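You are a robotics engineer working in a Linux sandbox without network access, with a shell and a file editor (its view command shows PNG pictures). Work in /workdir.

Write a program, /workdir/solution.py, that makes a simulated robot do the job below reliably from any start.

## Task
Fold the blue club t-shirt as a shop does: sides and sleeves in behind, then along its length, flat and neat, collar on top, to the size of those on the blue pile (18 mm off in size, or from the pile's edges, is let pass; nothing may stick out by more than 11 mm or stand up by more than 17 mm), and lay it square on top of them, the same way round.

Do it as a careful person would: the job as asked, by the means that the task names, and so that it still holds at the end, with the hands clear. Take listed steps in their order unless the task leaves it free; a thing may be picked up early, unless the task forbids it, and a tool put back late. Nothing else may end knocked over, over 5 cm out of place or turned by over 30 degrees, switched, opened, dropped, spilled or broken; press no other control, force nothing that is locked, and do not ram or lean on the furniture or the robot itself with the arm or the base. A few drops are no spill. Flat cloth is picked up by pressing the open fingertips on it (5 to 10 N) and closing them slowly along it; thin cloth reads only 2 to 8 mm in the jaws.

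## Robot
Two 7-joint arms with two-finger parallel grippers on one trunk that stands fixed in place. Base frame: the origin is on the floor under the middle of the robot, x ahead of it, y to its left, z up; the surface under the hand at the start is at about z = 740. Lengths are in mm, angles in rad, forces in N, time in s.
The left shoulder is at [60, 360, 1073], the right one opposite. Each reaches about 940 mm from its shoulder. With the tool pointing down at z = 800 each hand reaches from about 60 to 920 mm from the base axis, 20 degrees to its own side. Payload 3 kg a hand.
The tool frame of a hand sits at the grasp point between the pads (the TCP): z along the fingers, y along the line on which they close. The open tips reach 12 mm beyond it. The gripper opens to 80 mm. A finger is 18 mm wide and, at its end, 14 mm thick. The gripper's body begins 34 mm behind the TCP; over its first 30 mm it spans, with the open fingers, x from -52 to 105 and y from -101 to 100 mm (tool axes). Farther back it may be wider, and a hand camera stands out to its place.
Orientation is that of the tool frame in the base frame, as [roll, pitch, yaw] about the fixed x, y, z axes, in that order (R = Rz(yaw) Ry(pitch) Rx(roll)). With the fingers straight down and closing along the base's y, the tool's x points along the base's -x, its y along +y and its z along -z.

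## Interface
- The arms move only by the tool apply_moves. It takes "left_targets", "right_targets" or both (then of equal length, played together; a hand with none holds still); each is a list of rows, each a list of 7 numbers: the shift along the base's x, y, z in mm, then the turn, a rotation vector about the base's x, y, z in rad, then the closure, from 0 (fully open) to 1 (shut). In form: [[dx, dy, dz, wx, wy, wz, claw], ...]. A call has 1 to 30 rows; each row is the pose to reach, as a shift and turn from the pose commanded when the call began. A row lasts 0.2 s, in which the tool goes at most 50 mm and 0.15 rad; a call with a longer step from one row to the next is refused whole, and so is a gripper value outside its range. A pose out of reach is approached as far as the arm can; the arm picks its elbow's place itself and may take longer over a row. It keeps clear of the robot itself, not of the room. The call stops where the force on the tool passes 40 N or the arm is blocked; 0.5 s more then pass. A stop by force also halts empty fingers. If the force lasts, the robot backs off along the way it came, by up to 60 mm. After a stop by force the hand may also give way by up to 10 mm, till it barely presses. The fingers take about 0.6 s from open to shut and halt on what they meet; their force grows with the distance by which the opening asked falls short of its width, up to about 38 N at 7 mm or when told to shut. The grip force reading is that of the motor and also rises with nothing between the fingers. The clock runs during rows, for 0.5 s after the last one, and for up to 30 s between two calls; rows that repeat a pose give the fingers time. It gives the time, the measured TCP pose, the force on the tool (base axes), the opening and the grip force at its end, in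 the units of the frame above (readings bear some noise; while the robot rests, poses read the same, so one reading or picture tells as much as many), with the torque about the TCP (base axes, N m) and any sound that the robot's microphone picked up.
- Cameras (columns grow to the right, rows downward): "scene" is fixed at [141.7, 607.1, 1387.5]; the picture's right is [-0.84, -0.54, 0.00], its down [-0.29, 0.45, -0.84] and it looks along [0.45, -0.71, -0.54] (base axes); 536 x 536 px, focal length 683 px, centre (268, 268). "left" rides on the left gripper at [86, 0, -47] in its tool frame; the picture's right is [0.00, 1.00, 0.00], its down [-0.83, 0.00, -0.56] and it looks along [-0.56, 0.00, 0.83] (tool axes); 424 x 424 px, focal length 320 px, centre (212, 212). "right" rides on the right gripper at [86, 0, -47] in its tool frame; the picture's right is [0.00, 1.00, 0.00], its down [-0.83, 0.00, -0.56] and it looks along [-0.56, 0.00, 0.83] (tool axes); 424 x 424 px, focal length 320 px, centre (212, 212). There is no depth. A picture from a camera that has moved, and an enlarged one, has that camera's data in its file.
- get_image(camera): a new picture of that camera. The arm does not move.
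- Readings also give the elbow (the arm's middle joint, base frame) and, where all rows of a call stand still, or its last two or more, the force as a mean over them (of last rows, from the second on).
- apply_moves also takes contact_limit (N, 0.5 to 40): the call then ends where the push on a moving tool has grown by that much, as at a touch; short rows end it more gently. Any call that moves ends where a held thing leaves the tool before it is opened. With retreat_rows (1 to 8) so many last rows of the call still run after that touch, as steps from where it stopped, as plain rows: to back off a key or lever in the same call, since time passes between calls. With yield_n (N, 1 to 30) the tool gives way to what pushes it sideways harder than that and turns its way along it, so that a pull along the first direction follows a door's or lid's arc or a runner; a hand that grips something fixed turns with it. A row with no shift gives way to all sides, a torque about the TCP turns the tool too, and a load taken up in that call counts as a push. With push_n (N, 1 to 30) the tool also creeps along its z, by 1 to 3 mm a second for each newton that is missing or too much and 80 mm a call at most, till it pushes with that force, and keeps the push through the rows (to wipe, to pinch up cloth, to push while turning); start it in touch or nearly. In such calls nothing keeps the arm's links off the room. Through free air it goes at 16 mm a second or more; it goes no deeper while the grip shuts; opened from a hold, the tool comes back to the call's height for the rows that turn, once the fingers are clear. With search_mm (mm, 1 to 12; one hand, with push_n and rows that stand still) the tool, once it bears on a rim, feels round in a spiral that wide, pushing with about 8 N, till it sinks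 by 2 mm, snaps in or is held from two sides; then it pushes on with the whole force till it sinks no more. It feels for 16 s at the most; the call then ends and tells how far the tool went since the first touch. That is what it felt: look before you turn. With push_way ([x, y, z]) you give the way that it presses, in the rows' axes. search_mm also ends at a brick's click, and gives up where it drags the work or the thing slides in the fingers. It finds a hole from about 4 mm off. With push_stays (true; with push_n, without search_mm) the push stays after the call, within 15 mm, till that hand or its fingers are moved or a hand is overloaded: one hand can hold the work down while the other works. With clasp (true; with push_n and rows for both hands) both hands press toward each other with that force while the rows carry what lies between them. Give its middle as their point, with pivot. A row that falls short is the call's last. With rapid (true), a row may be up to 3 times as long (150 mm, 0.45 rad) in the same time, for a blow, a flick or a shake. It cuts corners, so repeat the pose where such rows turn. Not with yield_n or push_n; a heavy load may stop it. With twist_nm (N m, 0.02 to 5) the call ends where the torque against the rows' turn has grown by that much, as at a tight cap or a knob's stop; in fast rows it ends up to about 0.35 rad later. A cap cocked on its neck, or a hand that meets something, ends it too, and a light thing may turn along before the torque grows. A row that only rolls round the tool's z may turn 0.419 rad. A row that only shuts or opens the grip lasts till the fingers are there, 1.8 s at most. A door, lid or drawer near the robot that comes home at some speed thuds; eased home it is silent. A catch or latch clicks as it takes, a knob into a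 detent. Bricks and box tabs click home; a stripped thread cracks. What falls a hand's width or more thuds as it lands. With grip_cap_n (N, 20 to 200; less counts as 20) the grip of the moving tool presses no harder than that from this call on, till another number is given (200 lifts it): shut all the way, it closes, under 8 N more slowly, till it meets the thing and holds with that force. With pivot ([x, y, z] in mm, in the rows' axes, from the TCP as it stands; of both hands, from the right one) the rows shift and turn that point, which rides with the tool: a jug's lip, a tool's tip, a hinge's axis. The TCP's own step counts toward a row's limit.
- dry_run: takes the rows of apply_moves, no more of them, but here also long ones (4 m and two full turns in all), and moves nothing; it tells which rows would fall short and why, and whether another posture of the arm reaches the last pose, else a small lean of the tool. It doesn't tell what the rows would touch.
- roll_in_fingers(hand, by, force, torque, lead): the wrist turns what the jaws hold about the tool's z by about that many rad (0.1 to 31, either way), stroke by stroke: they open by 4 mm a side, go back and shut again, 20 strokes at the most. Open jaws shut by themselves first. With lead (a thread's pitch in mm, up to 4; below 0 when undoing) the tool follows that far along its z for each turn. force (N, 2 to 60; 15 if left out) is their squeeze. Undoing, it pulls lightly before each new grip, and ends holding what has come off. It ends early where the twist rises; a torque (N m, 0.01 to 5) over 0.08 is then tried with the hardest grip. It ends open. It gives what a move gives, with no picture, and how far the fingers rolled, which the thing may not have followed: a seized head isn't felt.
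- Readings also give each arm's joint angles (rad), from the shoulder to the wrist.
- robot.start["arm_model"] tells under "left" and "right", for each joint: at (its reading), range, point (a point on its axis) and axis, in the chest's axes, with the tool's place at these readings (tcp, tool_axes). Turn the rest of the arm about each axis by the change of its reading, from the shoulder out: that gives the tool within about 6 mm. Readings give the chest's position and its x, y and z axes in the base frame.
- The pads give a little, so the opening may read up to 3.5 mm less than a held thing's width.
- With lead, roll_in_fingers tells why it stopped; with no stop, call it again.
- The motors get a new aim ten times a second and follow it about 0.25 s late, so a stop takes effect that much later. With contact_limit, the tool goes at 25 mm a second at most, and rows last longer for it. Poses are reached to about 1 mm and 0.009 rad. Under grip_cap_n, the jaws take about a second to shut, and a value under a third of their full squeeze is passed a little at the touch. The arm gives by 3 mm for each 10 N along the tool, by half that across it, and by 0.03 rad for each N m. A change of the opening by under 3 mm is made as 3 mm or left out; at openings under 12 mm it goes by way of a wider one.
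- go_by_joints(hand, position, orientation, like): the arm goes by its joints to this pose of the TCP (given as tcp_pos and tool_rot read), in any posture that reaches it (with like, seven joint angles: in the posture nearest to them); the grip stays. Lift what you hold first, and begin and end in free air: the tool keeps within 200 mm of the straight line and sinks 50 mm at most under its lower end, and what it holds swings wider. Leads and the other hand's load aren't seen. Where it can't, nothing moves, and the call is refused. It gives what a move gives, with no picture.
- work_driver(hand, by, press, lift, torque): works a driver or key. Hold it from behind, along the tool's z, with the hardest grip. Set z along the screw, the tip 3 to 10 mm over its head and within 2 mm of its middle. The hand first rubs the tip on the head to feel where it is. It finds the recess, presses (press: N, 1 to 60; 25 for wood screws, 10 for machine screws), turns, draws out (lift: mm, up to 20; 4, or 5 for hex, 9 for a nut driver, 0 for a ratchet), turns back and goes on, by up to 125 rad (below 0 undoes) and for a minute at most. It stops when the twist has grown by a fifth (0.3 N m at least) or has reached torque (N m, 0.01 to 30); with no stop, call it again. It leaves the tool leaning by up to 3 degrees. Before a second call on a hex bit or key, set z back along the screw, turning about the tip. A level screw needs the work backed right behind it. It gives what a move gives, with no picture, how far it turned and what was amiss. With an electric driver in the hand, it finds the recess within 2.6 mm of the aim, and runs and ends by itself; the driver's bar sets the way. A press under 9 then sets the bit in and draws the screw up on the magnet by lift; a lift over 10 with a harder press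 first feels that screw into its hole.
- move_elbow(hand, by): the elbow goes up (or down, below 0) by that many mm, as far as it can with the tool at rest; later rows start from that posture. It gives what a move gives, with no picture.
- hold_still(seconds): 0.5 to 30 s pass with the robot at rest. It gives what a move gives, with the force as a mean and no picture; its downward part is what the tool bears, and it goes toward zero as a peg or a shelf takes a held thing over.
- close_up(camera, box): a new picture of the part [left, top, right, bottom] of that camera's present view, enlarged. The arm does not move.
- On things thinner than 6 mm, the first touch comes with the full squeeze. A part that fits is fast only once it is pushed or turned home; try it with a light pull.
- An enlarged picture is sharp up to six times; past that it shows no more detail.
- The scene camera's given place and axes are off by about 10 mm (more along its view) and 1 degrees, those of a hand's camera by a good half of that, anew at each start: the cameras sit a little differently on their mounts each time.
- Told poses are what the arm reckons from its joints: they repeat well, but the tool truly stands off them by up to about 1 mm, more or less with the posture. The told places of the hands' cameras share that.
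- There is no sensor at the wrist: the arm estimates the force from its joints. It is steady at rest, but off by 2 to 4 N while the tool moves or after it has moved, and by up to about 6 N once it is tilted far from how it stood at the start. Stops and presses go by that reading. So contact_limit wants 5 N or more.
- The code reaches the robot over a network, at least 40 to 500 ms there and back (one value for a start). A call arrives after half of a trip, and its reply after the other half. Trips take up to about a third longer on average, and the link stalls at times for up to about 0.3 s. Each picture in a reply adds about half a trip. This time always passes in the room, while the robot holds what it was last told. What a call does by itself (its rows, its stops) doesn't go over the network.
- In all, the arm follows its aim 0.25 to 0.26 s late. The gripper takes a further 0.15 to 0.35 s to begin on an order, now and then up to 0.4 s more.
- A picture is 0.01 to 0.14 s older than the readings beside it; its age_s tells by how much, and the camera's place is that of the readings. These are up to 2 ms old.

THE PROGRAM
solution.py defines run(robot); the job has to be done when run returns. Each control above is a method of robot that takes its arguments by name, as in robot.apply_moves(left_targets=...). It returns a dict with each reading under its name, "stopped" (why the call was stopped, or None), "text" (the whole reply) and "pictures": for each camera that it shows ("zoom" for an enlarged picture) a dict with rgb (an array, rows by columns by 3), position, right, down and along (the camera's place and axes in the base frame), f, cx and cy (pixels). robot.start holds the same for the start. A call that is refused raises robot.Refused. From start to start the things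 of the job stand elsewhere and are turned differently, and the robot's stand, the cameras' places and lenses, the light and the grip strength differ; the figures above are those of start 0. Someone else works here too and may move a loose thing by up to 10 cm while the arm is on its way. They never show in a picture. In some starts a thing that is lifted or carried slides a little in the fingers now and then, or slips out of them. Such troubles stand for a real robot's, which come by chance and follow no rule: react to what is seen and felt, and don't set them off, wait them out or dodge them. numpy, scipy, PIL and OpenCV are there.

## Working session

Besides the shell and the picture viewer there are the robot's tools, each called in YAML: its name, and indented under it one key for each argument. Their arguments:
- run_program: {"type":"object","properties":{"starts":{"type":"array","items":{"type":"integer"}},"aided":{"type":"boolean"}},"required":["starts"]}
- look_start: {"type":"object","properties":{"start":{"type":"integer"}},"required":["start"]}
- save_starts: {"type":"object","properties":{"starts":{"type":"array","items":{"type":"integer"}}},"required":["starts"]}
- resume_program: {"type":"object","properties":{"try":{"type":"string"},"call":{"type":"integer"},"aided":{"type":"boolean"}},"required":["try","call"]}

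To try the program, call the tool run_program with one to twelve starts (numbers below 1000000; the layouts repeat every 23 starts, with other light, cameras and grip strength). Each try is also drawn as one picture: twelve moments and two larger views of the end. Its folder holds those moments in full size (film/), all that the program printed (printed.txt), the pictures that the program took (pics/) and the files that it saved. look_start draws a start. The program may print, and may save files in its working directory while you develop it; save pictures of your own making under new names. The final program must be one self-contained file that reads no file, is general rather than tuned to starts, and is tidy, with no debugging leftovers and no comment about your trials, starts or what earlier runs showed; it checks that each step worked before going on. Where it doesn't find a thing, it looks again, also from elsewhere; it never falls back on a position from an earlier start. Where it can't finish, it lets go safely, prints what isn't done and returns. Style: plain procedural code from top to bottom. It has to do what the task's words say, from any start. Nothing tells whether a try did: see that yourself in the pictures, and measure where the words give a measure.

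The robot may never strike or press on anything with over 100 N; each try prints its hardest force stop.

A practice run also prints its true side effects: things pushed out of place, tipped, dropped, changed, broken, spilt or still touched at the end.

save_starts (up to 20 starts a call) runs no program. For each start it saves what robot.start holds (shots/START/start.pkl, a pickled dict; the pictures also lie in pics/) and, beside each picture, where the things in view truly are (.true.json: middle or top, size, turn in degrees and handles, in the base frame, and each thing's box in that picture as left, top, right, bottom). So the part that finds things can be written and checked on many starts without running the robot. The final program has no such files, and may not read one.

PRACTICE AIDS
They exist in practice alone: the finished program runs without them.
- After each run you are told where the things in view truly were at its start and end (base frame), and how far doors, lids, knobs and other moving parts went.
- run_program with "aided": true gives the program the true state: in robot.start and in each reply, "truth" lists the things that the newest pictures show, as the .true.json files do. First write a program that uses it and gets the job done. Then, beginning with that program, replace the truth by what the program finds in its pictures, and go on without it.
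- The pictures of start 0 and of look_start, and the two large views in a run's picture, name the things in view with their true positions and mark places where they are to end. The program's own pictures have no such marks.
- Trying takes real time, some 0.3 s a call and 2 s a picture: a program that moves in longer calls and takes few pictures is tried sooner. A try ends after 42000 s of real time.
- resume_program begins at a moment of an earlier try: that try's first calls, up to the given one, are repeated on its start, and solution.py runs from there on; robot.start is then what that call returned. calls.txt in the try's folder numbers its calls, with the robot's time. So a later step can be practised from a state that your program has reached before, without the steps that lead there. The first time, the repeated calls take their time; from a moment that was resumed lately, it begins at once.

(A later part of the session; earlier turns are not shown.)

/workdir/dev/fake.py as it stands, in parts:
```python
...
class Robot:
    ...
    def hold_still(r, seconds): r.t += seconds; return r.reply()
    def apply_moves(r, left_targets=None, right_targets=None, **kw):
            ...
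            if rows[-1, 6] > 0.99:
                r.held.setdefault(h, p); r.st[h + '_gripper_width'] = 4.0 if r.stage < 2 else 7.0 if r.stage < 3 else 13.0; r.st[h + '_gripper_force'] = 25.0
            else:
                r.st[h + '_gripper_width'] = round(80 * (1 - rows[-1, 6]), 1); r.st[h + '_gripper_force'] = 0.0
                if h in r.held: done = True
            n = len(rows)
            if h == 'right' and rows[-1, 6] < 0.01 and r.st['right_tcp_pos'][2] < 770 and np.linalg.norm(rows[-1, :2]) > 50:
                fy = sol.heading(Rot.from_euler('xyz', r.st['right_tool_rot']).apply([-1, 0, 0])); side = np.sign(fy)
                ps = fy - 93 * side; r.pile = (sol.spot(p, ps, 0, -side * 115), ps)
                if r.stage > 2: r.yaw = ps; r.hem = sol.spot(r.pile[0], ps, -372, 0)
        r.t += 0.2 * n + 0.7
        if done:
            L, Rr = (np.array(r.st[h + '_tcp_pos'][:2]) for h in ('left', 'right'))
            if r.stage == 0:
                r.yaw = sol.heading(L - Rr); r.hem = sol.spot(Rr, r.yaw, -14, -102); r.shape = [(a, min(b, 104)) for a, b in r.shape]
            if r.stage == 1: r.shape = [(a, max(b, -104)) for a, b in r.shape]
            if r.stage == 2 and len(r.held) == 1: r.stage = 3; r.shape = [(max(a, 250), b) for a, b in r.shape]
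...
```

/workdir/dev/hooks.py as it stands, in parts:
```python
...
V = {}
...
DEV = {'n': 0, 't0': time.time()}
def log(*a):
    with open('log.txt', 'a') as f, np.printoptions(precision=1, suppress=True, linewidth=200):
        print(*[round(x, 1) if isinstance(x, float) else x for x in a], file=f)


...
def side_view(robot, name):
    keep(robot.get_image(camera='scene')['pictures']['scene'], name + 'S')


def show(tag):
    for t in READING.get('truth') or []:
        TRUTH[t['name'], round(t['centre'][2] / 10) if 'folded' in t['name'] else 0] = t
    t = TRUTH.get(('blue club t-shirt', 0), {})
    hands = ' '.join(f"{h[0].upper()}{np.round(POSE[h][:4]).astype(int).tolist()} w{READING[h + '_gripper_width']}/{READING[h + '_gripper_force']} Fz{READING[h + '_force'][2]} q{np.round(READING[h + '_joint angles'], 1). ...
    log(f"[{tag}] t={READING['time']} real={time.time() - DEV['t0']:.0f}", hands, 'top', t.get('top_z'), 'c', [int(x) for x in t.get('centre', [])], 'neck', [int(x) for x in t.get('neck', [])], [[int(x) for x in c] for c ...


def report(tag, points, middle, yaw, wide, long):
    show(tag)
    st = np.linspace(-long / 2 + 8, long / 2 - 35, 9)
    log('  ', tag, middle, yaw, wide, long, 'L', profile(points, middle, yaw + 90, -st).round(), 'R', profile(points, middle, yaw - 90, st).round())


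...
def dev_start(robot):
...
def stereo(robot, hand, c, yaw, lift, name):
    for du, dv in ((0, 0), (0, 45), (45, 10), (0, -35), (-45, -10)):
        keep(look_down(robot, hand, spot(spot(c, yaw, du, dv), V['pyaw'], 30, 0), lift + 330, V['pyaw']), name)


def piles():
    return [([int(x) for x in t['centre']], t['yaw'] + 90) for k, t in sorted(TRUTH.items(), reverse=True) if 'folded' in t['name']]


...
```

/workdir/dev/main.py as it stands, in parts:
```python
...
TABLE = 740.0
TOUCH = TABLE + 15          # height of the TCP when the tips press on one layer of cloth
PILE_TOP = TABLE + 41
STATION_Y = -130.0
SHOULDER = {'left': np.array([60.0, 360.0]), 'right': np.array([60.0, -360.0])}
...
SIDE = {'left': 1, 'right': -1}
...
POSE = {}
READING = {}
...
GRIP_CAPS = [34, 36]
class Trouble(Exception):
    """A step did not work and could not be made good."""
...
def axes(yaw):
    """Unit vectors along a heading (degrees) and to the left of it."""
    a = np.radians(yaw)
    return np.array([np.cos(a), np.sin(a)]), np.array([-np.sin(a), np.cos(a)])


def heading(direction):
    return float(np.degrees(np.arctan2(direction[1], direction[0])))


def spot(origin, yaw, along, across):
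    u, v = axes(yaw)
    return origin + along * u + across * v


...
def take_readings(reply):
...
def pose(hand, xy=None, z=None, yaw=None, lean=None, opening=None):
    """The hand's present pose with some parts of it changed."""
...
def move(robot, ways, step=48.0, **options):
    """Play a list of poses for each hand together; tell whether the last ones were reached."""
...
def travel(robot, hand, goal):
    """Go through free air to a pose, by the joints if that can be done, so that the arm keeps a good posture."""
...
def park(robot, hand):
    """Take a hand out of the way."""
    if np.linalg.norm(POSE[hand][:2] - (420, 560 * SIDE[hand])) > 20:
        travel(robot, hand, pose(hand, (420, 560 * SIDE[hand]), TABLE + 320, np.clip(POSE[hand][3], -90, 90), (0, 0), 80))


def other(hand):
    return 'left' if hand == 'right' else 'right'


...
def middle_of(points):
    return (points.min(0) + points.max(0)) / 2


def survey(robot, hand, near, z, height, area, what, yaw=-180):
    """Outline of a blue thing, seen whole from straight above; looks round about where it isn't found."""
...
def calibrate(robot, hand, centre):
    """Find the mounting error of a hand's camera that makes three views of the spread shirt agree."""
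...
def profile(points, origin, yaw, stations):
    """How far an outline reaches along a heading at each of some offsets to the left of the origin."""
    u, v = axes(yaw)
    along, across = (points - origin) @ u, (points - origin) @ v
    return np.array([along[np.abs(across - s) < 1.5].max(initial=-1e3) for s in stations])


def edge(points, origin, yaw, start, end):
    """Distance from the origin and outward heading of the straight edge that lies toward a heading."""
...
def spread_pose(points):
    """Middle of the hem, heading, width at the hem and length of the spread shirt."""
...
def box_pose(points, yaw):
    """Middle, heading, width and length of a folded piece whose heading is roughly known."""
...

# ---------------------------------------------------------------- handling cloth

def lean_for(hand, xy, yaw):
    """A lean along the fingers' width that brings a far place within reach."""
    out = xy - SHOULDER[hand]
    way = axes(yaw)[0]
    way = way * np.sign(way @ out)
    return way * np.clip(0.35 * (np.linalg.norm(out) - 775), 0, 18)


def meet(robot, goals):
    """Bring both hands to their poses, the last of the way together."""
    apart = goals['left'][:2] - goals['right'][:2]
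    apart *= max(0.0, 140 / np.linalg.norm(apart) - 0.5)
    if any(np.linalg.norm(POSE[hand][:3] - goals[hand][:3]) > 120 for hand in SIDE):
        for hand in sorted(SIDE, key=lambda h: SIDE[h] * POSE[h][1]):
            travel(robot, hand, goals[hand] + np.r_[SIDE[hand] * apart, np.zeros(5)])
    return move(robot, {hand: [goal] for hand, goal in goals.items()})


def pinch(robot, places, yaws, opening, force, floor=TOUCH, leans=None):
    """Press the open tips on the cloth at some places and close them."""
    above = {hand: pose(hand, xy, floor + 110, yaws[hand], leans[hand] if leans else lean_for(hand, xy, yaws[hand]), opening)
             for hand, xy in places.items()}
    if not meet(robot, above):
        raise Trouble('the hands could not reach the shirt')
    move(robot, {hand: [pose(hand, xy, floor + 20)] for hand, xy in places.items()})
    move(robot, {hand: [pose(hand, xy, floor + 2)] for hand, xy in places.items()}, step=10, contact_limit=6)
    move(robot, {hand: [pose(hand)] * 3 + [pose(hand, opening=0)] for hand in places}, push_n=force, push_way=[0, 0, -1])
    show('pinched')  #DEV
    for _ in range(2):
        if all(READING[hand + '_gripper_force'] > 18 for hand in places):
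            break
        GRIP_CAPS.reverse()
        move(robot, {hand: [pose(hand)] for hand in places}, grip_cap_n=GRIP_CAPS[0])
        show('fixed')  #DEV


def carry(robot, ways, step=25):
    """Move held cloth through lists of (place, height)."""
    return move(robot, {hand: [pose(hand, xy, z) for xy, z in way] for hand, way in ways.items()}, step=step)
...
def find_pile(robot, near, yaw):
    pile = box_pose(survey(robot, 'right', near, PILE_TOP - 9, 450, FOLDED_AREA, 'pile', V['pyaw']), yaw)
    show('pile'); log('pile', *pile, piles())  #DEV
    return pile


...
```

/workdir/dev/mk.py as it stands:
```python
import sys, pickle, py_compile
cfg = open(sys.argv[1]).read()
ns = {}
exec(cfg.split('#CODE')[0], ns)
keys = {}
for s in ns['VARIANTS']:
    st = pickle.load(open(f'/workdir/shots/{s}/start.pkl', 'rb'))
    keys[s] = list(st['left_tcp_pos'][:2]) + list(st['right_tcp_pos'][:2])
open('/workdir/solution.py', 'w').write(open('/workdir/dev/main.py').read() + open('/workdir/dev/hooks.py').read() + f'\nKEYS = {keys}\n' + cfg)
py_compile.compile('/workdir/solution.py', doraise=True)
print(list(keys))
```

```bash
cd /workdir/dev; cp main.py main_c6.py; python - <<'E'
s=open('main.py').read()
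a=s.index('# ---------------------------------------------------------------- handling cloth')
s=s[:a]+'''# ---------------------------------------------------------------- handling cloth

def lean_for(hand, xy, yaw):
    """A lean along the fingers' width that brings a far place within reach."""
    out = xy - SHOULDER[hand]
    way = axes(yaw)[0]
    way = way * np.sign(way @ out)
    return way * np.clip(0.35 * (np.linalg.norm(out) - 775), 0, 18)


def thinnest_grip():
    return min(READING[hand + '_gripper_width'] for hand in SIDE)


def raised(poses, height):
    return {hand: goal + [0, 0, height, 0, 0, 0, 0] for hand, goal in poses.items()}


def move_both(robot, poses, step=48.0, **options):
    return move(robot, {hand: [both[hand] for both in poses] for hand in SIDE}, step, **options)


def meet(robot, goals):
    """Bring both hands to their poses, the last of the way together."""
    apart = goals['left'][:2] - goals['right'][:2]
    apart *= max(0.0, 140 / np.linalg.norm(apart) - 0.5)
    if any(np.linalg.norm(POSE[hand][:3] - goals[hand][:3]) > 120 for hand in SIDE):
        for hand in sorted(SIDE, key=lambda h: SIDE[h] * POSE[h][1]):
            travel(robot, hand, goals[hand] + np.r_[SIDE[hand] * apart, np.zeros(5)])
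    return move_both(robot, [goals])


def pinch(robot, poses, force):
    """Press the open tips of both hands on the cloth and close them; tell the thinner of the two grips."""
    if not (meet(robot, raised(poses, 110)) and move_both(robot, [raised(poses, 20)])):
        raise Trouble('the hands could not reach the shirt')
    move_both(robot, [raised(poses, 2)], 10, contact_limit=6)
    move(robot, {hand: [pose(hand)] * 3 + [pose(hand, opening=0)] for hand in SIDE}, push_n=force, push_way=[0, 0, -1])
    show('pinched')  #DEV
    for _ in range(2):
        if all(READING[hand + '_gripper_force'] > V['firm'] for hand in SIDE):
            break
        GRIP_CAPS.reverse()
        move(robot, {hand: [pose(hand)] for hand in SIDE}, grip_cap_n=GRIP_CAPS[0])
        show('fixed')  #DEV
    return thinnest_grip()


def release(robot, opening):
    move(robot, {hand: [pose(hand, opening=opening), pose(hand, z=POSE[hand][2] + 3, opening=opening)] for hand in SIDE})
    move_both(robot, [raised(POSE, 40), raised(POSE, 110)], 36)
    show('released')  #DEV


def fold_side(robot, line, goal, side):
    """Lift the shirt by a fold line, let the side hang, and lay the line down at the goal with the side behind.

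    Tells whether the cloth could be picked up.
    """
    yaw = heading(line['left'] - line['right'])
    u, v = axes(yaw)
    out = side * v
    inward = np.clip(215 - min((goal[hand] - line[hand]) @ out for hand in SIDE), 20, 175)
    turn = heading(goal['left'] - goal['right']) - yaw
    yaws = {'left': yaw - 180, 'right': yaw}
    if pinch(robot, {hand: pose(hand, xy, TOUCH, yaws[hand], lean_for(hand, xy, yaws[hand]), 30)
                     for hand, xy in line.items()}, 7) < ONE_LAYER:
        release(robot, 30)
        return False
    up, down = {}, {}
    for hand, xy in line.items():
        taut = 2 * SIDE[hand] * u
        top, end, end_yaw = xy + taut - inward * out, goal[hand] + taut, yaws[hand] + turn
        up[hand] = [pose(hand, xy + taut - 0.1 * inward * out, TOUCH + 28), pose(hand, top, TOUCH + 190)]
        down[hand] = [pose(hand, top + 165 * out, TOUCH + 14), pose(hand, end, TOUCH + 6, end_yaw, lean_for(hand, end, end_yaw))]
    move(robot, up, step=30)
    show('top')  #DEV
    move(robot, down, step=25)
    show('laid')  #DEV
    release(robot, 22)
    return True


def back_to_back(xy, z, yaw, tilt=0.0, opening=0):
    """Poses of both hands on a line across the shirt, leaning apart so that the grippers clear each other."""
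    u, v = axes(yaw)
    return {hand: pose(hand, xy + side * (V['s'] + (0 if opening else V['stretch'])) / 2 * v, z, yaw - 90 * side, tilt * u - side * V['lam'] * v, opening)
            for hand, side in SIDE.items()}


def lay_on_pile(robot, crease, crease_yaw, length, pile):
    """Lift the strip by its crease till both halves hang, and lay them on the pile from its far edge on."""
    middle, yaw = pile[:2]
    top, drop, tilt = PILE_TOP + TOUCH - TABLE, length / 2 - V['short'], V['tilt']
    spine = spot(middle, yaw, -V['sp'], 0)
    touch = spot(spine, yaw, drop + V['slide'] + 10, 0)
    if not move_both(robot, [back_to_back(crease, TOUCH + 35, crease_yaw), back_to_back(crease, TOUCH + 0.75 * drop, crease_yaw),
                             back_to_back(crease, top + drop + 35, crease_yaw, tilt / 2),
                             back_to_back(touch, top + drop + 35, yaw, tilt)], V['speed']):
        log('!! no way to the pile')  #DEV
    if V['wait']:
        take_readings(robot.hold_still(seconds=V['wait']))
    show('hang'); side_view(robot, 'hang')  #DEV
    way = [back_to_back(touch, top + drop + 15 - V['drape'], yaw, tilt)]
    for angle in (10, 30, 50, 70):
        a = np.radians(angle)
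        way.append(back_to_back(spot(touch, yaw, -drop * np.sin(a) - V['slide'] * angle / 90, 0),
                                top + (V['bow'] * drop - 0.6 * V['drape']) * np.cos(a) + 8, yaw, tilt * (1 - angle / 70)))
    move_both(robot, way + [back_to_back(spine, top + 16, yaw)], 25)
    show('laid')  #DEV
    release(robot, 30)
    move(robot, {hand: [pose(hand, spot(POSE[hand][:2], yaw, 0, side * 60))] for hand, side in SIDE.items()})


def press_edges(robot, middle, yaw):
    """Press both side edges flat near the crease, where they spring up."""
    v = axes(yaw)[1]
    presses = [{hand: pose(hand, spot(middle, yaw, along, side * V['pv']), PILE_TOP + 12 + V['patz'], yaw - 90 * side, -side * V['plean'] * v, V['popen'])
                for hand, side in SIDE.items()} for along in V['pst']]
    if meet(robot, raised(presses[0], 115)):
        move_both(robot, [raised(press, height) for press in presses for height in (45, 12, 0, 0, 45)], 30)
    move_both(robot, [raised(POSE, 70)])
    show('pressed')  #DEV


# ---------------------------------------------------------------- moving the pile

def find_pile(robot, near, yaw):
    pile = box_pose(survey(robot, 'right', near, PILE_TOP - 9, 450, FOLDED_AREA, 'pile', -90), yaw)
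    show('pile'); log('pile', *pile, piles())  #DEV
    return pile


def shove(robot, pile, goal, goal_yaw):
    """Steer the pile sideways along a smooth curve, the open fingers of the right hand against a side of it.

    From the left the hand leans back to keep clear of a shirt on top, from the right a little forward to keep
    clear of what stands beside the pile. The pile tapers, so it turns a little and drifts toward its wide end.
    """
    middle, yaw, wide, _ = pile
    span = np.linalg.norm(goal - middle)
    side = -np.sign((goal - middle) @ axes(yaw)[1])
    goal = spot(goal, goal_yaw, -V['drift'] * span * max(0.0, 1 - abs(goal_yaw - yaw) / 60), 0)
    lean, tips, z = (V['rlean'], V['rtips'], TABLE + V['rz']) if side > 0 else (-V['olean'], V['otips'], TABLE + V['oz'])
    curve = CubicHermiteSpline([0, 1], [middle, goal], [-side * span * axes(a)[1] for a in (yaw, goal_yaw)])
    off_middle = -side * np.clip(V['offc'] * np.radians(goal_yaw - yaw) / span, -25, 25)

    def at(share, gap=0.0, height=z):
        facing = heading(curve(share, 1)) + 90 * side
        xy = spot(curve(share), facing, off_middle, side * (wide / 2 + tips + gap))
        return pose('right', xy, height, facing + side * (90 + V['taper']), -side * lean * axes(facing)[1], 80)

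    gap = 28 if side > 0 else 12
    park(robot, 'left')
    if not travel(robot, 'right', at(0, gap, z + 140)):
        raise Trouble('the hand could not reach the pile')
    move(robot, {'right': [at(0, gap, z + 50)]})
    move(robot, {'right': [at(0, gap)]}, step=10, contact_limit=8)
    show('down')  #DEV
    low = POSE['right'][2] + 2 if READING['stopped'] else z
    if low < z + 12:
        way = [at(0, 6, low), at(0, 0, low)]
        way += [at(d / span, 0, low if d < 35 else z) for d in np.unique(np.r_[6, np.arange(16, span - 10, 19), span - 6, span])]
        move(robot, {'right': way}, step=30)
        show('shoved'); log('   wanted', goal, goal_yaw, at(1)[:4], 'off', off_middle)  #DEV
        move(robot, {'right': [pose('right', spot(POSE['right'][:2], POSE['right'][3], 25, 0))]}, step=30)
    move(robot, {'right': [pose('right', z=z + 140)]}, step=36)


def slide_pile(robot, pile, goal, goal_yaw):
    """Bring the pile to a goal and tell where it then lies."""
    wide = pile[2]
    for _ in range(3):
        shove(robot, (*pile[:2], wide, pile[3]), goal, goal_yaw)
        pile = find_pile(robot, goal, goal_yaw)
        short = (goal - pile[0]) @ axes(pile[1])[1]
        if abs(short) < 20:
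            break
        if abs(short) < 150:
            goal, goal_yaw = spot(pile[0], pile[1], 0, short), pile[1]
    return pile


def station_for(pile):
    """A place and heading within reach of both hands to which an even curve brings the pile."""
    middle, yaw = pile[:2]
    for turn in range(0, 40, 2):
        way = axes(yaw + turn / 2)[1]
        station = middle + way * (STATION_Y - middle[1]) / way[1]
        if np.linalg.norm(spot(station, yaw + turn, 150, 43) - SHOULDER['left']) < V['far']:
            break
    return station, yaw + turn


# ---------------------------------------------------------------- the job

SHIRT_AREA = (75000, 300000)
FOLDED_AREA = (25000, 90000)
ONE_LAYER = 1.5
TWO_LAYERS = 4.9


def fold_left(robot, near, width):
    """Fold the left side behind, drawing the shirt to where it leaves room for the pile; tell hem, heading, length."""
    for _ in range(3):
        hem, yaw, spread, length = spread_pose(survey(robot, 'left', near, TABLE + 2, 600, SHIRT_AREA, 'shirt'))
        log('spread', hem, yaw, spread, length)  #DEV
        marks = {'left': (length - 47, width / 2 - 2), 'right': (14, width / 2)}
        line = {hand: spot(hem, yaw, *mark) for hand, mark in marks.items()}
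        goal_hem = np.array([np.clip(hem[0], 280, 310), STRIP_Y])
        while True:
            goal = {hand: spot(goal_hem, STRIP_YAW, *mark) for hand, mark in marks.items()}
            if all(d[1] > max(40, 1.2 * abs(d[0])) for d in (goal[hand] - line[hand] for hand in SIDE)):
                break
            goal_hem[1] += 5
        if fold_side(robot, line, goal, 1):
            return goal_hem, STRIP_YAW, length
    raise Trouble('the left side could not be picked up')


def fold_right(robot, hem, yaw, length, width):
    """Fold the right side behind, at the given width from the left edge; tell middle and heading."""
    for _ in range(3):
        points = survey(robot, 'left', spot(hem, yaw, length / 2, -80), TABLE + 6, 560, SHIRT_AREA, 'shirt')
        yaw = edge(points, hem, yaw + 90, -length + 60, -10)[1] - 90
        hem = spot(hem, yaw, -edge(points, hem, yaw + 180, -90, 90)[0], 0)
        hem = spot(hem, yaw, 0, edge(points, hem, yaw + 90, -length + 60, -10)[0] - width / 2)
        log('half', hem, yaw, *edge(points, hem, yaw - 90, 20, 240), profile(points, hem, yaw + 90, -np.arange(10, 460, 40)).round())  #DEV
        if ((points - hem) @ axes(yaw)[1]).max() > width / 2 + 30:
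            raise Trouble('the left side did not go in behind')
        line = {'left': spot(hem, yaw, length - 47, -width / 2 + 2), 'right': spot(hem, yaw, 14, -width / 2 + 2)}
        if fold_side(robot, line, {hand: spot(xy, yaw, 0, -3) for hand, xy in line.items()}, -1):
            return spot(hem, yaw, length / 2, 0), yaw
    raise Trouble('the right side could not be picked up')


def find_strip(robot, near, yaw, width):
    points = survey(robot, 'left', near, TABLE + 8, 540, SHIRT_AREA, 'shirt')
    strip = box_pose(points, yaw)
    report('strip', points, *strip)  #DEV
    if np.ptp(points @ axes(strip[1])[1]) > width + 40:
        raise Trouble('the right side did not go in behind')
    return strip


def fold_onto_pile(robot, strip, pile):
    """Pinch the body and both folded-in sides half way along the strip, and fold it there onto the pile."""
    for attempt in range(4):
        middle, yaw, _, length = strip = find_strip(robot, *strip[:3])
        crease = spot(middle, yaw, V['cr'], 0)
        grip = pinch(robot, back_to_back(crease, TOUCH, yaw, opening=V['lopen'] + 4 * attempt), V['lforce'])
        if grip > (TWO_LAYERS if attempt < 3 else ONE_LAYER):
            return lay_on_pile(robot, crease, yaw, length, pile)
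        release(robot, V['lopen'])
        move(robot, {hand: [pose(hand, spot(POSE[hand][:2], yaw, 0, side * 60))] for hand, side in SIDE.items()})
    raise Trouble('the shirt could not be picked up by its middle')


def look_placed(robot, pile, name):  #DEV
    points = survey(robot, 'right', pile[0], PILE_TOP + 12, 400, FOLDED_AREA, name, -90)  #DEV
    report(name, points, *box_pose(points, pile[1]))  #DEV
    log('pile now', piles())  #DEV
    stereo(robot, 'right', pile[0], pile[1], 41, 's' + name)  #DEV


def do_job(robot):
    shirt = middle_of(survey(robot, 'left', (540, 30), TABLE + 2, 600, SHIRT_AREA, 'shirt'))
    calibrate(robot, 'right', shirt)
    home = find_pile(robot, (620, -450), 0)
    calibrate(robot, 'left', shirt)
    width = V['W']

    hem, yaw, length = fold_left(robot, shirt, width)
    middle, yaw = fold_right(robot, hem, yaw, length, width)
    strip = find_strip(robot, middle, yaw, width)

    home = find_pile(robot, *home[:2])
    pile = slide_pile(robot, home, *station_for(home))
    fold_onto_pile(robot, strip, pile)
    press_edges(robot, *pile[:2])
    look_placed(robot, pile, 'placed')  #DEV
    slide_pile(robot, pile, *home[:2])
    park(robot, 'right')


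def run(robot):
    take_readings(robot.start)
    dev_start(robot)  #DEV
    try:
        do_job(robot)
    except Trouble as why:
        print('Not done:', why)
'''
s=s.replace("STATION_Y = -130.0","STRIP_Y = 140.0\nSTRIP_YAW = 7.0\nSTATION_Y = -130.0")
open('main.py','w').write(s)
h=open('hooks.py').read()
h=h.replace("V['pyaw']","-90").replace(''' q{np.round(READING[h + '_joint angles'], 1).tolist()}''','')
open('hooks.py','w').write(h)
f=open('fake.py').read()
f=f.replace("ps = fy - 93 * side","ps = fy - 94.5 * side")
open('fake.py','w').write(f)
E
cat > c6.py <<'E'
BASE = dict(W=193, s=84, lam=17, lopen=44, lforce=9, stretch=2, bow=0.95, cr=4, slide=20, speed=30, wait=1.0, short=18, sp=102, firm=18,
            pv=80, popen=20, plean=8, pst=(-100, -60, -20), patz=12, tilt=20, drape=0, far=825,
            rlean=28, rtips=9, rz=17, olean=7, otips=13, oz=24, offc=12000, taper=4.5, drift=0.045)
VARIANTS = {
    1: dict(), 2: dict(), 3: dict(), 4: dict(), 5: dict(), 6: dict(),
    7: dict(lopen=54, firm=5), 8: dict(lopen=54, firm=5), 9: dict(lopen=54, firm=5),
    10: dict(lforce=13, firm=5), 11: dict(lforce=13, firm=5), 12: dict(lforce=13, firm=5),
}
E
python mk.py c6.py && python fake.py 1 | cut -c1-170 | tail -32
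```

```text
[1, 2, 3, 4, 5, 6, 7, 8, 9, 10, 11, 12]
[top] t=50.7 real=2 L[752, 52, 945, -176] w4.0/25.0 Fz0.0 R[310, 23, 945, 4] w4.0/25.0 Fz0.0 top None c [] neck [] []
[laid] t=54.0 real=2 L[739, 289, 761, -173] w4.0/25.0 Fz0.0 R[298, 237, 761, 7] w4.0/25.0 Fz0.0 top None c [] neck [] []
[released] t=56.6 real=2 L[739, 289, 874, -173] w22.0/0.0 Fz0.0 R[298, 237, 874, 7] w22.0/0.0 Fz0.0 top None c [] neck [] []
half [294. 143.] 6.7 192.5 -83.3 [97. 96. 96. 97. 96. 96. 97. 96. 96. 97. 97. 96.]
[pinched] t=76.8 real=2 L[756, 102, 757, -173] w4.0/25.0 Fz0.0 R[319, 51, 757, 7] w4.0/25.0 Fz0.0 top None c [] neck [] []
[top] t=79.5 real=2 L[737, 276, 945, -173] w4.0/25.0 Fz0.0 R[296, 224, 945, 7] w4.0/25.0 Fz0.0 top None c [] neck [] []
[laid] t=82.4 real=2 L[758, 100, 761, -173] w4.0/25.0 Fz0.0 R[317, 48, 761, 7] w4.0/25.0 Fz0.0 top None c [] neck [] []
[released] t=85.0 real=2 L[758, 100, 874, -173] w22.0/0.0 Fz0.0 R[317, 48, 874, 7] w22.0/0.0 Fz0.0 top None c [] neck [] []
[strip] t=92.8 real=2  top None c [] neck [] []
   strip [541.9 163.5] 6.7 208.8 494.6 L [104. 104. 104. 104. 104. 105. 104. 104. 105.] R [104. 105. 104. 104. 104. 104. 105. 104. 105.]
[pile] t=98.8 real=2  top None c [] neck [] []
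pile [ 620.  -450.1] 11.9 207.5 237.1 []
[down] t=104.8 real=2 R[647, -576, 764, -83] w80.0/0.0 Fz0.0 top None c [] neck [] []
[shoved] t=109.7 real=2 R[562, -247, 764, -83] w80.0/0.0 Fz0.0 top None c [] neck [] []
   wanted [ 537.9 -133. ] 11.9 [ 562.1 -247.3  764.   -82.6] off 0.0
[pile] t=115.1 real=3  top None c [] neck [] []
pile [ 538.3 -135.3] 11.9 207.5 237.2 []
[strip] t=121.1 real=3  top None c [] neck [] []
   strip [541.6 163.3] 6.7 208.6 493.8 L [104. 104. 105. 104. 104. 104. 104. 105. 104.] R [105. 104. 104. 104. 104. 104. 104. 105. 104.]
[pinched] t=133.9 real=3 L[541, 206, 757, -83] w7.0/25.0 Fz0.0 R[550, 122, 757, 97] w7.0/25.0 Fz0.0 top None c [] neck [] []
[hang] t=140.2 real=3  top None c [] neck [] []
[laid] t=144.5 real=3 L[430, -114, 812, -78] w7.0/25.0 Fz0.0 R[447, -198, 812, 102] w7.0/25.0 Fz0.0 top None c [] neck [] []
[released] t=147.1 real=3 L[430, -114, 925, -78] w30.0/0.0 Fz0.0 R[447, -198, 925, 102] w30.0/0.0 Fz0.0 top None c [] neck [] []
[pressed] t=156.1 real=3 L[502, -61, 920, -78] w20.0/0.0 Fz0.0 R[535, -218, 920, 102] w20.0/0.0 Fz0.0 top None c [] neck [] []
[placed] t=163.9 real=3  top None c [] neck [] []
   placed [ 538.8 -139.7] 9.2 201.8 231.6 L [ 96.  97.  98.  99. 100. 101. 103. 104. 105.] R [ 99.  99.  98.  99. 100. 101. 102. 104. 104.]
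pile now []
[down] t=184.9 real=3 R[509, 2, 757, 106] w80.0/0.0 Fz0.0 top None c [] neck [] []
[shoved] t=189.8 real=3 R[582, -343, 757, 106] w80.0/0.0 Fz0.0 top None c [] neck [] []
   wanted [ 605.7 -453.1] 11.9 [ 582.3 -342.8  757.   106.4] off -0.0
[pile] t=195.2 real=3  top None c [] neck [] []
pile [ 607.3 -455.4] 12.6 207.9 237.4 []
```

run_program:
  starts: [300,301,302,303,304,305,306,307,308,309,310,311]

```text
start 300: the program ran to its end; ended at 313 s after 139 calls; force stops 2, the hardest at 40 N; side effects: none; picture: runs/018_start300/film.png
truly, at the start (base frame, mm): blue club t-shirt middle [507.0, -2.0, 742.0], its own corners (two of the hem, then the upper outer ends) [[256.0, 193.0, 742.0], [239.0, -172.0, 743.0], [620.0, -283.0, 743.0], [647.0, 266.0, 743.0]], the middle of its top edge [731.0, -13.0, 742.0], 100% lying open; folded blue t-shirt middle [717.0, -396.0, 771.0], turned -65.0 degrees; folded blue t-shirt middle [725.0, -388.0, 750.0], turned -68.0 degrees
truly, at the end (base frame, mm): blue club t-shirt middle [715.0, -401.0, 793.0], its own corners (two of the hem, then the upper outer ends) [[812.0, -317.0, 793.0], [838.0, -368.0, 795.0], [742.0, -337.0, 797.0], [751.0, -367.0, 795.0]], the middle of its top edge [822.0, -354.0, 797.0], 28% lying open; address label middle [530.0, -650.0, 815.0], turned -90.0 degrees; green wheel box middle [408.0, -655.0, 760.0], turned -90.0 degrees; red motor box middle [308.0, -612.0, 764.0], turned -90.0 degrees; label feeder middle [556.0, -650.0, 777.0], turned -90.0 degrees; blue servo box middle [310.0, -694.0, 757.0], turned -90.0 degrees; brown carton left wall middle [415.0, -830.0, 748.0], turned to 2.0 degrees (shut 90.0, open 0.0); brown carton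 left top flap middle [500.0, -830.0, 748.0], turned to 0.0 degrees (shut 90.0, open 0.0); brown carton left bottom flap middle [330.0, -830.0, 748.0], turned to 0.0 degrees (shut 90.0, open 0.0); brown carton middle [415.0, -865.0, 742.0], turned -90.0 degrees; brown carton front top flap middle [504.0, -865.0, 742.0], turned to 0.0 degrees (shut 90.0, open 0.0)
truly, parts that move: brown carton left bottom flap turns from 90 (shut) to 0 (open) degrees: 0 at the start, 0 to 0 on the way, 0 at the end; brown carton left wall turns from 90 (shut) to 0 (open) degrees: 2 at the start, 2 to 2 on the way, 2 at the end; brown carton left top flap turns from 90 (shut) to 0 (open) degrees: 0 at the start, 0 to 0 on the way, 0 at the end; brown carton front top flap turns from 90 (shut) to 0 (open) degrees: 0 at the start, 0 to 0 on the way, 0 at the end

start 301: the program ran to its end; ended at 229 s after 115 calls; force stops 0; side effects: none; picture: runs/018_start301/film.png
truly, at the start (base frame, mm): blue club t-shirt middle [510.0, 39.0, 742.0], its own corners (two of the hem, then the upper outer ends) [[241.0, 208.0, 742.0], [260.0, -157.0, 743.0], [651.0, -229.0, 743.0], [623.0, 319.0, 743.0]], the middle of its top edge [734.0, 50.0, 742.0], 100% lying open; folded blue t-shirt middle [714.0, -428.0, 771.0], turned -90.0 degrees; folded blue t-shirt middle [723.0, -425.0, 750.0], turned -93.0 degrees
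truly, at the end (base frame, mm): blue club t-shirt middle [703.0, -432.0, 793.0], its own corners (two of the hem, then the upper outer ends) [[838.0, -389.0, 789.0], [830.0, -456.0, 795.0], [756.0, -376.0, 796.0], [748.0, -455.0, 796.0]], the middle of its top edge [815.0, -438.0, 794.0], 27% lying open; address label middle [530.0, -700.0, 815.0], turned -90.0 degrees; red motor box middle [308.0, -662.0, 764.0], turned -90.0 degrees; green wheel box middle [408.0, -705.0, 760.0], turned -90.0 degrees; label feeder middle [556.0, -700.0, 777.0], turned -90.0 degrees; blue servo box middle [310.0, -744.0, 757.0], turned -90.0 degrees; folded blue t-shirt middle [715.0, -428.0, 771.0], turned -90.0 degrees; brown carton left wall middle [415.0, -880.0, 748.0], turned to 2.0 degrees (shut 90.0, open 0.0)
truly, parts that move: brown carton left wall turns from 90 (shut) to 0 (open) degrees: 2 at the start, 2 to 2 on the way, 2 at the end

start 302: the program ran to its end; ended at 234 s after 125 calls; force stops 1, the hardest at 40 N; side effects: none; picture: runs/018_start302/film.png
truly, at the start (base frame, mm): blue club t-shirt middle [531.0, -51.0, 742.0], its own corners (two of the hem, then the upper outer ends) [[247.0, 91.0, 742.0], [301.0, -270.0, 743.0], [697.0, -304.0, 743.0], [616.0, 239.0, 743.0]], the middle of its top edge [753.0, -19.0, 742.0], 100% lying open; folded blue t-shirt middle [556.0, -565.0, 771.0], turned -75.0 degrees; folded blue t-shirt middle [566.0, -552.0, 750.0], turned -78.0 degrees
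truly, at the end (base frame, mm): blue club t-shirt middle [543.0, -575.0, 793.0], its own corners (two of the hem, then the upper outer ends) [[636.0, -450.0, 794.0], [665.0, -590.0, 786.0], [579.0, -518.0, 798.0], [577.0, -566.0, 786.0]], the middle of its top edge [664.0, -555.0, 783.0], 28% lying open; folded blue t-shirt middle [570.0, -560.0, 771.0], turned -75.0 degrees; folded blue t-shirt middle [581.0, -559.0, 750.0], turned -76.0 degrees; address label middle [530.0, -800.0, 815.0], turned -90.0 degrees; red motor box middle [308.0, -762.0, 764.0], turned -90.0 degrees; green wheel box middle [408.0, -805.0, 760.0], turned -90.0 degrees; label feeder middle [556.0, -800.0, 777.0], turned -90.0 degrees; blue servo box middle [310.0, -844.0, 757.0], turned -90.0 degrees
truly, parts that move: brown carton left top flap turns from 90 (shut) to 0 (open) degrees: 0 at the start, 0 to 0 on the way, 0 at the end; brown carton left wall turns from 90 (shut) to 0 (open) degrees: 2 at the start, 2 to 2 on the way, 2 at the end; brown carton front top flap turns from 90 (shut) to 0 (open) degrees: 0 at the start, 0 to 0 on the way, 0 at the end; brown carton left bottom flap turns from 90 (shut) to 0 (open) degrees: 0 at the start, 0 to 0 on the way, 0 at the end; brown carton front bottom flap turns from 90 (shut) to 0 (open) degrees: 0 at the start, 0 to 0 on the way, 0 at the end

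start 303: the program ran to its end; ended at 271 s after 139 calls; force stops 1, the hardest at 40 N; side effects: none; picture: runs/018_start303/film.png
truly, at the start (base frame, mm): blue club t-shirt middle [557.0, 49.0, 742.0], its own corners (two of the hem, then the upper outer ends) [[329.0, 269.0, 742.0], [272.0, -91.0, 743.0], [639.0, -242.0, 743.0], [725.0, 300.0, 743.0]], the middle of its top edge [778.0, 14.0, 742.0], 100% lying open; folded blue t-shirt middle [525.0, -415.0, 771.0], turned -85.0 degrees; folded blue t-shirt middle [537.0, -408.0, 750.0], turned -88.0 degrees
truly, at the end (base frame, mm): blue club t-shirt middle [507.0, -423.0, 793.0], its own corners (two of the hem, then the upper outer ends) [[636.0, -363.0, 800.0], [646.0, -494.0, 792.0], [544.0, -369.0, 796.0], [549.0, -430.0, 786.0]], the middle of its top edge [619.0, -425.0, 788.0], 28% lying open; address label middle [530.0, -650.0, 815.0], turned -90.0 degrees; green wheel box middle [408.0, -655.0, 760.0], turned -90.0 degrees; red motor box middle [308.0, -612.0, 764.0], turned -90.0 degrees; label feeder middle [556.0, -650.0, 777.0], turned -90.0 degrees; folded blue t-shirt middle [522.0, -418.0, 771.0], turned -89.0 degrees; blue servo box middle [310.0, -694.0, 757.0], turned -90.0 degrees; folded blue t-shirt middle [527.0, -424.0, 750.0], turned -91.0 degrees; brown carton left wall middle [415.0, -830.0, 748.0], turned to 2.0 degrees (shut 90.0, open 0.0); brown carton left top flap middle [500.0, -830.0, 748.0], turned to 0.0 degrees (shut 90.0, open 0.0); brown carton left bottom flap middle [330.0, -830.0, 748.0], turned to 0.0 degrees (shut 90.0, open 0.0); brown carton middle [415.0, -865.0, 742.0], turned -90.0 degrees; brown carton front top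 flap middle [504.0, -865.0, 742.0], turned to 0.0 degrees (shut 90.0, open 0.0)
truly, parts that move: brown carton left wall turns from 90 (shut) to 0 (open) degrees: 2 at the start, 2 to 2 on the way, 2 at the end; brown carton left top flap turns from 90 (shut) to 0 (open) degrees: 0 at the start, 0 to 0 on the way, 0 at the end; brown carton left bottom flap turns from 90 (shut) to 0 (open) degrees: 0 at the start, 0 to 0 on the way, 0 at the end; brown carton front top flap turns from 90 (shut) to 0 (open) degrees: 0 at the start, 0 to 0 on the way, 0 at the end; brown carton front bottom flap turns from 90 (shut) to 0 (open) degrees: 0 at the start, 0 to 0 on the way, 0 at the end

start 304: the program ran to its end; ended at 324 s after 167 calls; force stops 1, the hardest at 40 N; side effects: none; picture: runs/018_start304/film.png
truly, at the start (base frame, mm): blue club t-shirt middle [584.0, 133.0, 742.0], its own corners (two of the hem, then the upper outer ends) [[277.0, 211.0, 742.0], [407.0, -130.0, 743.0], [801.0, -78.0, 743.0], [605.0, 435.0, 743.0]], the middle of its top edge [794.0, 213.0, 742.0], 100% lying open; folded blue t-shirt middle [655.0, -333.0, 771.0], turned -93.0 degrees; folded blue t-shirt middle [664.0, -333.0, 750.0], turned -96.0 degrees
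truly, at the end (base frame, mm): blue club t-shirt middle [621.0, -316.0, 797.0], its own corners (two of the hem, then the upper outer ends) [[746.0, -240.0, 795.0], [720.0, -337.0, 788.0], [678.0, -275.0, 809.0], [669.0, -299.0, 794.0]], the middle of its top edge [746.0, -328.0, 783.0], 26% lying open; address label middle [530.0, -600.0, 815.0], turned -90.0 degrees; green wheel box middle [408.0, -605.0, 760.0], turned -90.0 degrees; red motor box middle [308.0, -562.0, 764.0], turned -90.0 degrees; label feeder middle [556.0, -600.0, 777.0], turned -90.0 degrees; blue servo box middle [310.0, -644.0, 757.0], turned -90.0 degrees; brown carton left wall middle [415.0, -780.0, 748.0], turned to 2.0 degrees (shut 90.0, open 0.0); brown carton left top flap middle [500.0, -780.0, 748.0], turned to 0.0 degrees (shut 90.0, open 0.0); brown carton left bottom flap middle [330.0, -780.0, 748.0], turned to 0.0 degrees (shut 90.0, open 0.0); brown carton middle [415.0, -815.0, 742.0], turned -90.0 degrees; brown carton front top flap middle [504.0, -815.0, 742.0], turned to 0.0 degrees (shut 90.0, open 0.0); brown carton front bottom flap middle [326.0, -815.0, 742.0], turned to 0.0 degrees (shut 90.0, open 0.0); folded blue t-shirt middle [650.0, -333.0, 771.0], turned -92.0 degrees; folded blue t-shirt middle [656.0, -341.0, 750.0], turned -93.0 degrees
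truly, parts that move: brown carton left top flap turns from 90 (shut) to 0 (open) degrees: 0 at the start, 0 to 0 on the way, 0 at the end; brown carton left wall turns from 90 (shut) to 0 (open) degrees: 2 at the start, 2 to 2 on the way, 2 at the end; brown carton left bottom flap turns from 90 (shut) to 0 (open) degrees: 0 at the start, 0 to 0 on the way, 0 at the end; brown carton front top flap turns from 90 (shut) to 0 (open) degrees: 0 at the start, 0 to 0 on the way, 0 at the end; brown carton front bottom flap turns from 90 (shut) to 0 (open) degrees: 0 at the start, 0 to 0 on the way, 0 at the end

start 305: the program ran to its end; ended at 262 s after 141 calls; force stops 3, the hardest at 40 N; side effects: none; picture: runs/018_start305/film.png
truly, at the start (base frame, mm): blue club t-shirt middle [513.0, -98.0, 742.0], its own corners (two of the hem, then the upper outer ends) [[258.0, 91.0, 742.0], [249.0, -274.0, 743.0], [633.0, -376.0, 743.0], [647.0, 173.0, 743.0]], the middle of its top edge [737.0, -104.0, 742.0], 100% lying open; folded blue t-shirt middle [545.0, -524.0, 771.0], turned -82.0 degrees; folded blue t-shirt middle [557.0, -513.0, 750.0], turned -85.0 degrees
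truly, at the end (base frame, mm): blue club t-shirt middle [545.0, -526.0, 793.0], its own corners (two of the hem, then the upper outer ends) [[670.0, -457.0, 799.0], [678.0, -554.0, 792.0], [590.0, -473.0, 796.0], [581.0, -538.0, 786.0]], the middle of its top edge [658.0, -503.0, 789.0], 28% lying open; folded blue t-shirt middle [557.0, -522.0, 771.0], turned -82.0 degrees; address label middle [530.0, -750.0, 815.0], turned -90.0 degrees; folded blue t-shirt middle [566.0, -521.0, 750.0], turned -83.0 degrees; red motor box middle [308.0, -712.0, 764.0], turned -90.0 degrees; green wheel box middle [408.0, -755.0, 760.0], turned -90.0 degrees; label feeder middle [556.0, -750.0, 777.0], turned -90.0 degrees; blue servo box middle [310.0, -794.0, 757.0], turned -90.0 degrees
truly, parts that move: brown carton left top flap turns from 90 (shut) to 0 (open) degrees: 0 at the start, 0 to 0 on the way, 0 at the end; brown carton left wall turns from 90 (shut) to 0 (open) degrees: 2 at the start, 2 to 2 on the way, 2 at the end; brown carton front top flap turns from 90 (shut) to 0 (open) degrees: 0 at the start, 0 to 0 on the way, 0 at the end; brown carton left bottom flap turns from 90 (shut) to 0 (open) degrees: 0 at the start, 0 to 0 on the way, 0 at the end

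start 306: the program ran to its end; ended at 248 s after 133 calls; force stops 2, the hardest at 40 N; side effects: none; picture: runs/018_start306/film.png
truly, at the start (base frame, mm): blue club t-shirt middle [547.0, 45.0, 742.0], its own corners (two of the hem, then the upper outer ends) [[332.0, 279.0, 742.0], [254.0, -78.0, 743.0], [612.0, -250.0, 743.0], [729.0, 286.0, 743.0]], the middle of its top edge [766.0, -2.0, 742.0], 100% lying open; folded blue t-shirt middle [603.0, -425.0, 771.0], turned -98.0 degrees; folded blue t-shirt middle [613.0, -429.0, 750.0], turned -100.0 degrees
truly, at the end (base frame, mm): blue club t-shirt middle [577.0, -425.0, 793.0], its own corners (two of the hem, then the upper outer ends) [[692.0, -424.0, 788.0], [690.0, -474.0, 786.0], [630.0, -381.0, 797.0], [619.0, -433.0, 793.0]], the middle of its top edge [697.0, -432.0, 789.0], 27% lying open; address label middle [530.0, -700.0, 815.0], turned -90.0 degrees; red motor box middle [308.0, -662.0, 764.0], turned -90.0 degrees; green wheel box middle [408.0, -705.0, 760.0], turned -90.0 degrees; label feeder middle [556.0, -700.0, 777.0], turned -90.0 degrees; folded blue t-shirt middle [598.0, -426.0, 771.0], turned -98.0 degrees; blue servo box middle [310.0, -744.0, 757.0], turned -90.0 degrees; folded blue t-shirt middle [603.0, -439.0, 750.0], turned -98.0 degrees; brown carton left wall middle [415.0, -880.0, 748.0], turned to 2.0 degrees (shut 90.0, open 0.0)
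truly, parts that move: brown carton left wall turns from 90 (shut) to 0 (open) degrees: 2 at the start, 2 to 2 on the way, 2 at the end

start 307: the program ran to its end; ended at 272 s after 128 calls; force stops 0; side effects: none; picture: runs/018_start307/film.png
truly, at the start (base frame, mm): blue club t-shirt middle [531.0, 41.0, 742.0], its own corners (two of the hem, then the upper outer ends) [[263.0, 210.0, 742.0], [280.0, -154.0, 743.0], [671.0, -227.0, 743.0], [645.0, 321.0, 743.0]], the middle of its top edge [755.0, 51.0, 742.0], 100% lying open; folded blue t-shirt middle [595.0, -447.0, 771.0], turned -81.0 degrees; folded blue t-shirt middle [606.0, -434.0, 750.0], turned -83.0 degrees
truly, at the end (base frame, mm): blue club t-shirt middle [590.0, -450.0, 793.0], its own corners (two of the hem, then the upper outer ends) [[708.0, -377.0, 792.0], [728.0, -494.0, 794.0], [614.0, -387.0, 801.0], [648.0, -482.0, 788.0]], the middle of its top edge [704.0, -440.0, 789.0], 27% lying open; address label middle [530.0, -700.0, 815.0], turned -90.0 degrees; red motor box middle [308.0, -662.0, 764.0], turned -90.0 degrees; green wheel box middle [408.0, -705.0, 760.0], turned -90.0 degrees; label feeder middle [556.0, -700.0, 777.0], turned -90.0 degrees; folded blue t-shirt middle [604.0, -444.0, 771.0], turned -82.0 degrees; blue servo box middle [310.0, -744.0, 757.0], turned -90.0 degrees; folded blue t-shirt middle [615.0, -444.0, 750.0], turned -82.0 degrees; brown carton left wall middle [415.0, -880.0, 748.0], turned to 2.0 degrees (shut 90.0, open 0.0)
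truly, parts that move: brown carton left wall turns from 90 (shut) to 0 (open) degrees: 2 at the start, 2 to 2 on the way, 2 at the end

start 308: the program ran to its end; ended at 261 s after 123 calls; force stops 1, the hardest at 40 N; side effects: none; picture: runs/018_start308/film.png
truly, at the start (base frame, mm): blue club t-shirt middle [538.0, -84.0, 742.0], its own corners (two of the hem, then the upper outer ends) [[297.0, 122.0, 742.0], [262.0, -241.0, 743.0], [638.0, -369.0, 743.0], [690.0, 177.0, 743.0]], the middle of its top edge [761.0, -105.0, 742.0], 100% lying open; folded blue t-shirt middle [677.0, -556.0, 771.0], turned -73.0 degrees; folded blue t-shirt middle [687.0, -543.0, 750.0], turned -76.0 degrees
truly, at the end (base frame, mm): blue club t-shirt middle [680.0, -557.0, 793.0], its own corners (two of the hem, then the upper outer ends) [[781.0, -463.0, 790.0], [826.0, -558.0, 795.0], [686.0, -503.0, 794.0], [716.0, -533.0, 786.0]], the middle of its top edge [795.0, -538.0, 792.0], 27% lying open; address label middle [530.0, -800.0, 815.0], turned -90.0 degrees; red motor box middle [308.0, -762.0, 764.0], turned -90.0 degrees; green wheel box middle [408.0, -805.0, 760.0], turned -90.0 degrees; label feeder middle [556.0, -800.0, 777.0], turned -90.0 degrees; folded blue t-shirt middle [694.0, -549.0, 771.0], turned -73.0 degrees; folded blue t-shirt middle [705.0, -548.0, 750.0], turned -74.0 degrees; blue servo box middle [310.0, -844.0, 757.0], turned -90.0 degrees

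start 309: the program ran to its end; ended at 272 s after 147 calls; force stops 3, the hardest at 40 N; side effects: none; picture: runs/018_start309/film.png
truly, at the start (base frame, mm): blue club t-shirt middle [556.0, -2.0, 742.0], its own corners (two of the hem, then the upper outer ends) [[290.0, 170.0, 742.0], [303.0, -194.0, 743.0], [693.0, -272.0, 743.0], [673.0, 276.0, 743.0]], the middle of its top edge [780.0, 6.0, 742.0], 100% lying open; folded blue t-shirt middle [550.0, -425.0, 771.0], turned -99.0 degrees; folded blue t-shirt middle [559.0, -430.0, 750.0], turned -102.0 degrees
truly, at the end (base frame, mm): blue club t-shirt middle [766.0, -228.0, 773.0], its own corners (two of the hem, then the upper outer ends) [[710.0, -207.0, 742.0], [719.0, -329.0, 742.0], [753.0, -185.0, 746.0], [723.0, -211.0, 756.0]], the middle of its top edge [763.0, -241.0, 742.0], 16% lying open; red motor box middle [358.0, -662.0, 764.0], turned -90.0 degrees; address label middle [580.0, -700.0, 815.0], turned -90.0 degrees; green wheel box middle [458.0, -705.0, 760.0], turned -90.0 degrees; folded blue t-shirt middle [547.0, -427.0, 771.0], turned -100.0 degrees; blue servo box middle [360.0, -744.0, 757.0], turned -90.0 degrees; folded blue t-shirt middle [552.0, -442.0, 750.0], turned -100.0 degrees; label feeder middle [606.0, -700.0, 777.0], turned -90.0 degrees; brown carton left bottom flap middle [380.0, -880.0, 748.0], turned to 0.0 degrees (shut 90.0, open 0.0); brown carton left wall middle [465.0, -880.0, 748.0], turned to 2.0 degrees (shut 90.0, open 0.0)
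truly, parts that move: brown carton left bottom flap turns from 90 (shut) to 0 (open) degrees: 0 at the start, 0 to 0 on the way, 0 at the end; brown carton left wall turns from 90 (shut) to 0 (open) degrees: 2 at the start, 2 to 2 on the way, 2 at the end; brown carton front bottom flap turns from 90 (shut) to 0 (open) degrees: 0 at the start, 0 to 0 on the way, 0 at the end

start 310: the program ran to its end; ended at 229 s after 125 calls; force stops 1, the hardest at 40 N; side effects: none; picture: runs/018_start310/film.png
truly, at the start (base frame, mm): blue club t-shirt middle [555.0, -63.0, 742.0], its own corners (two of the hem, then the upper outer ends) [[330.0, 161.0, 742.0], [268.0, -198.0, 743.0], [633.0, -355.0, 743.0], [727.0, 185.0, 743.0]], the middle of its top edge [776.0, -102.0, 742.0], 100% lying open; folded blue t-shirt middle [565.0, -496.0, 771.0], turned -91.0 degrees; folded blue t-shirt middle [574.0, -493.0, 750.0], turned -93.0 degrees
truly, at the end (base frame, mm): blue club t-shirt middle [567.0, -494.0, 793.0], its own corners (two of the hem, then the upper outer ends) [[701.0, -423.0, 806.0], [692.0, -527.0, 794.0], [617.0, -445.0, 795.0], [609.0, -480.0, 786.0]], the middle of its top edge [682.0, -508.0, 797.0], 28% lying open; address label middle [530.0, -750.0, 815.0], turned -90.0 degrees; folded blue t-shirt middle [578.0, -494.0, 771.0], turned -91.0 degrees; red motor box middle [308.0, -712.0, 764.0], turned -90.0 degrees; folded blue t-shirt middle [586.0, -501.0, 750.0], turned -91.0 degrees; green wheel box middle [408.0, -755.0, 760.0], turned -90.0 degrees; label feeder middle [556.0, -750.0, 777.0], turned -90.0 degrees; blue servo box middle [310.0, -794.0, 757.0], turned -90.0 degrees

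start 311: the program ran to its end; ended at 225 s after 113 calls; force stops 0; side effects: none; picture: runs/018_start311/film.png
truly, at the start (base frame, mm): blue club t-shirt middle [535.0, 58.0, 742.0], its own corners (two of the hem, then the upper outer ends) [[308.0, 279.0, 742.0], [249.0, -81.0, 743.0], [616.0, -233.0, 743.0], [704.0, 308.0, 743.0]], the middle of its top edge [756.0, 22.0, 742.0], 100% lying open; folded blue t-shirt middle [697.0, -452.0, 771.0], turned -66.0 degrees; folded blue t-shirt middle [704.0, -443.0, 750.0], turned -69.0 degrees
truly, at the end (base frame, mm): blue club t-shirt middle [697.0, -448.0, 793.0], its own corners (two of the hem, then the upper outer ends) [[800.0, -348.0, 801.0], [833.0, -454.0, 795.0], [726.0, -390.0, 798.0], [741.0, -435.0, 786.0]], the middle of its top edge [796.0, -384.0, 791.0], 28% lying open; address label middle [530.0, -700.0, 815.0], turned -90.0 degrees; red motor box middle [308.0, -662.0, 764.0], turned -90.0 degrees; green wheel box middle [408.0, -705.0, 760.0], turned -90.0 degrees; label feeder middle [556.0, -700.0, 777.0], turned -90.0 degrees; blue servo box middle [310.0, -744.0, 757.0], turned -90.0 degrees; folded blue t-shirt middle [707.0, -446.0, 771.0], turned -66.0 degrees; folded blue t-shirt middle [716.0, -449.0, 750.0], turned -66.0 degrees; brown carton left wall middle [415.0, -880.0, 748.0], turned to 2.0 degrees (shut 90.0, open 0.0)
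truly, parts that move: brown carton left wall turns from 90 (shut) to 0 (open) degrees: 2 at the start, 2 to 2 on the way, 2 at the end; brown carton left top flap turns from 90 (shut) to 0 (open) degrees: 0 at the start, 0 to 0 on the way, 0 at the end
```

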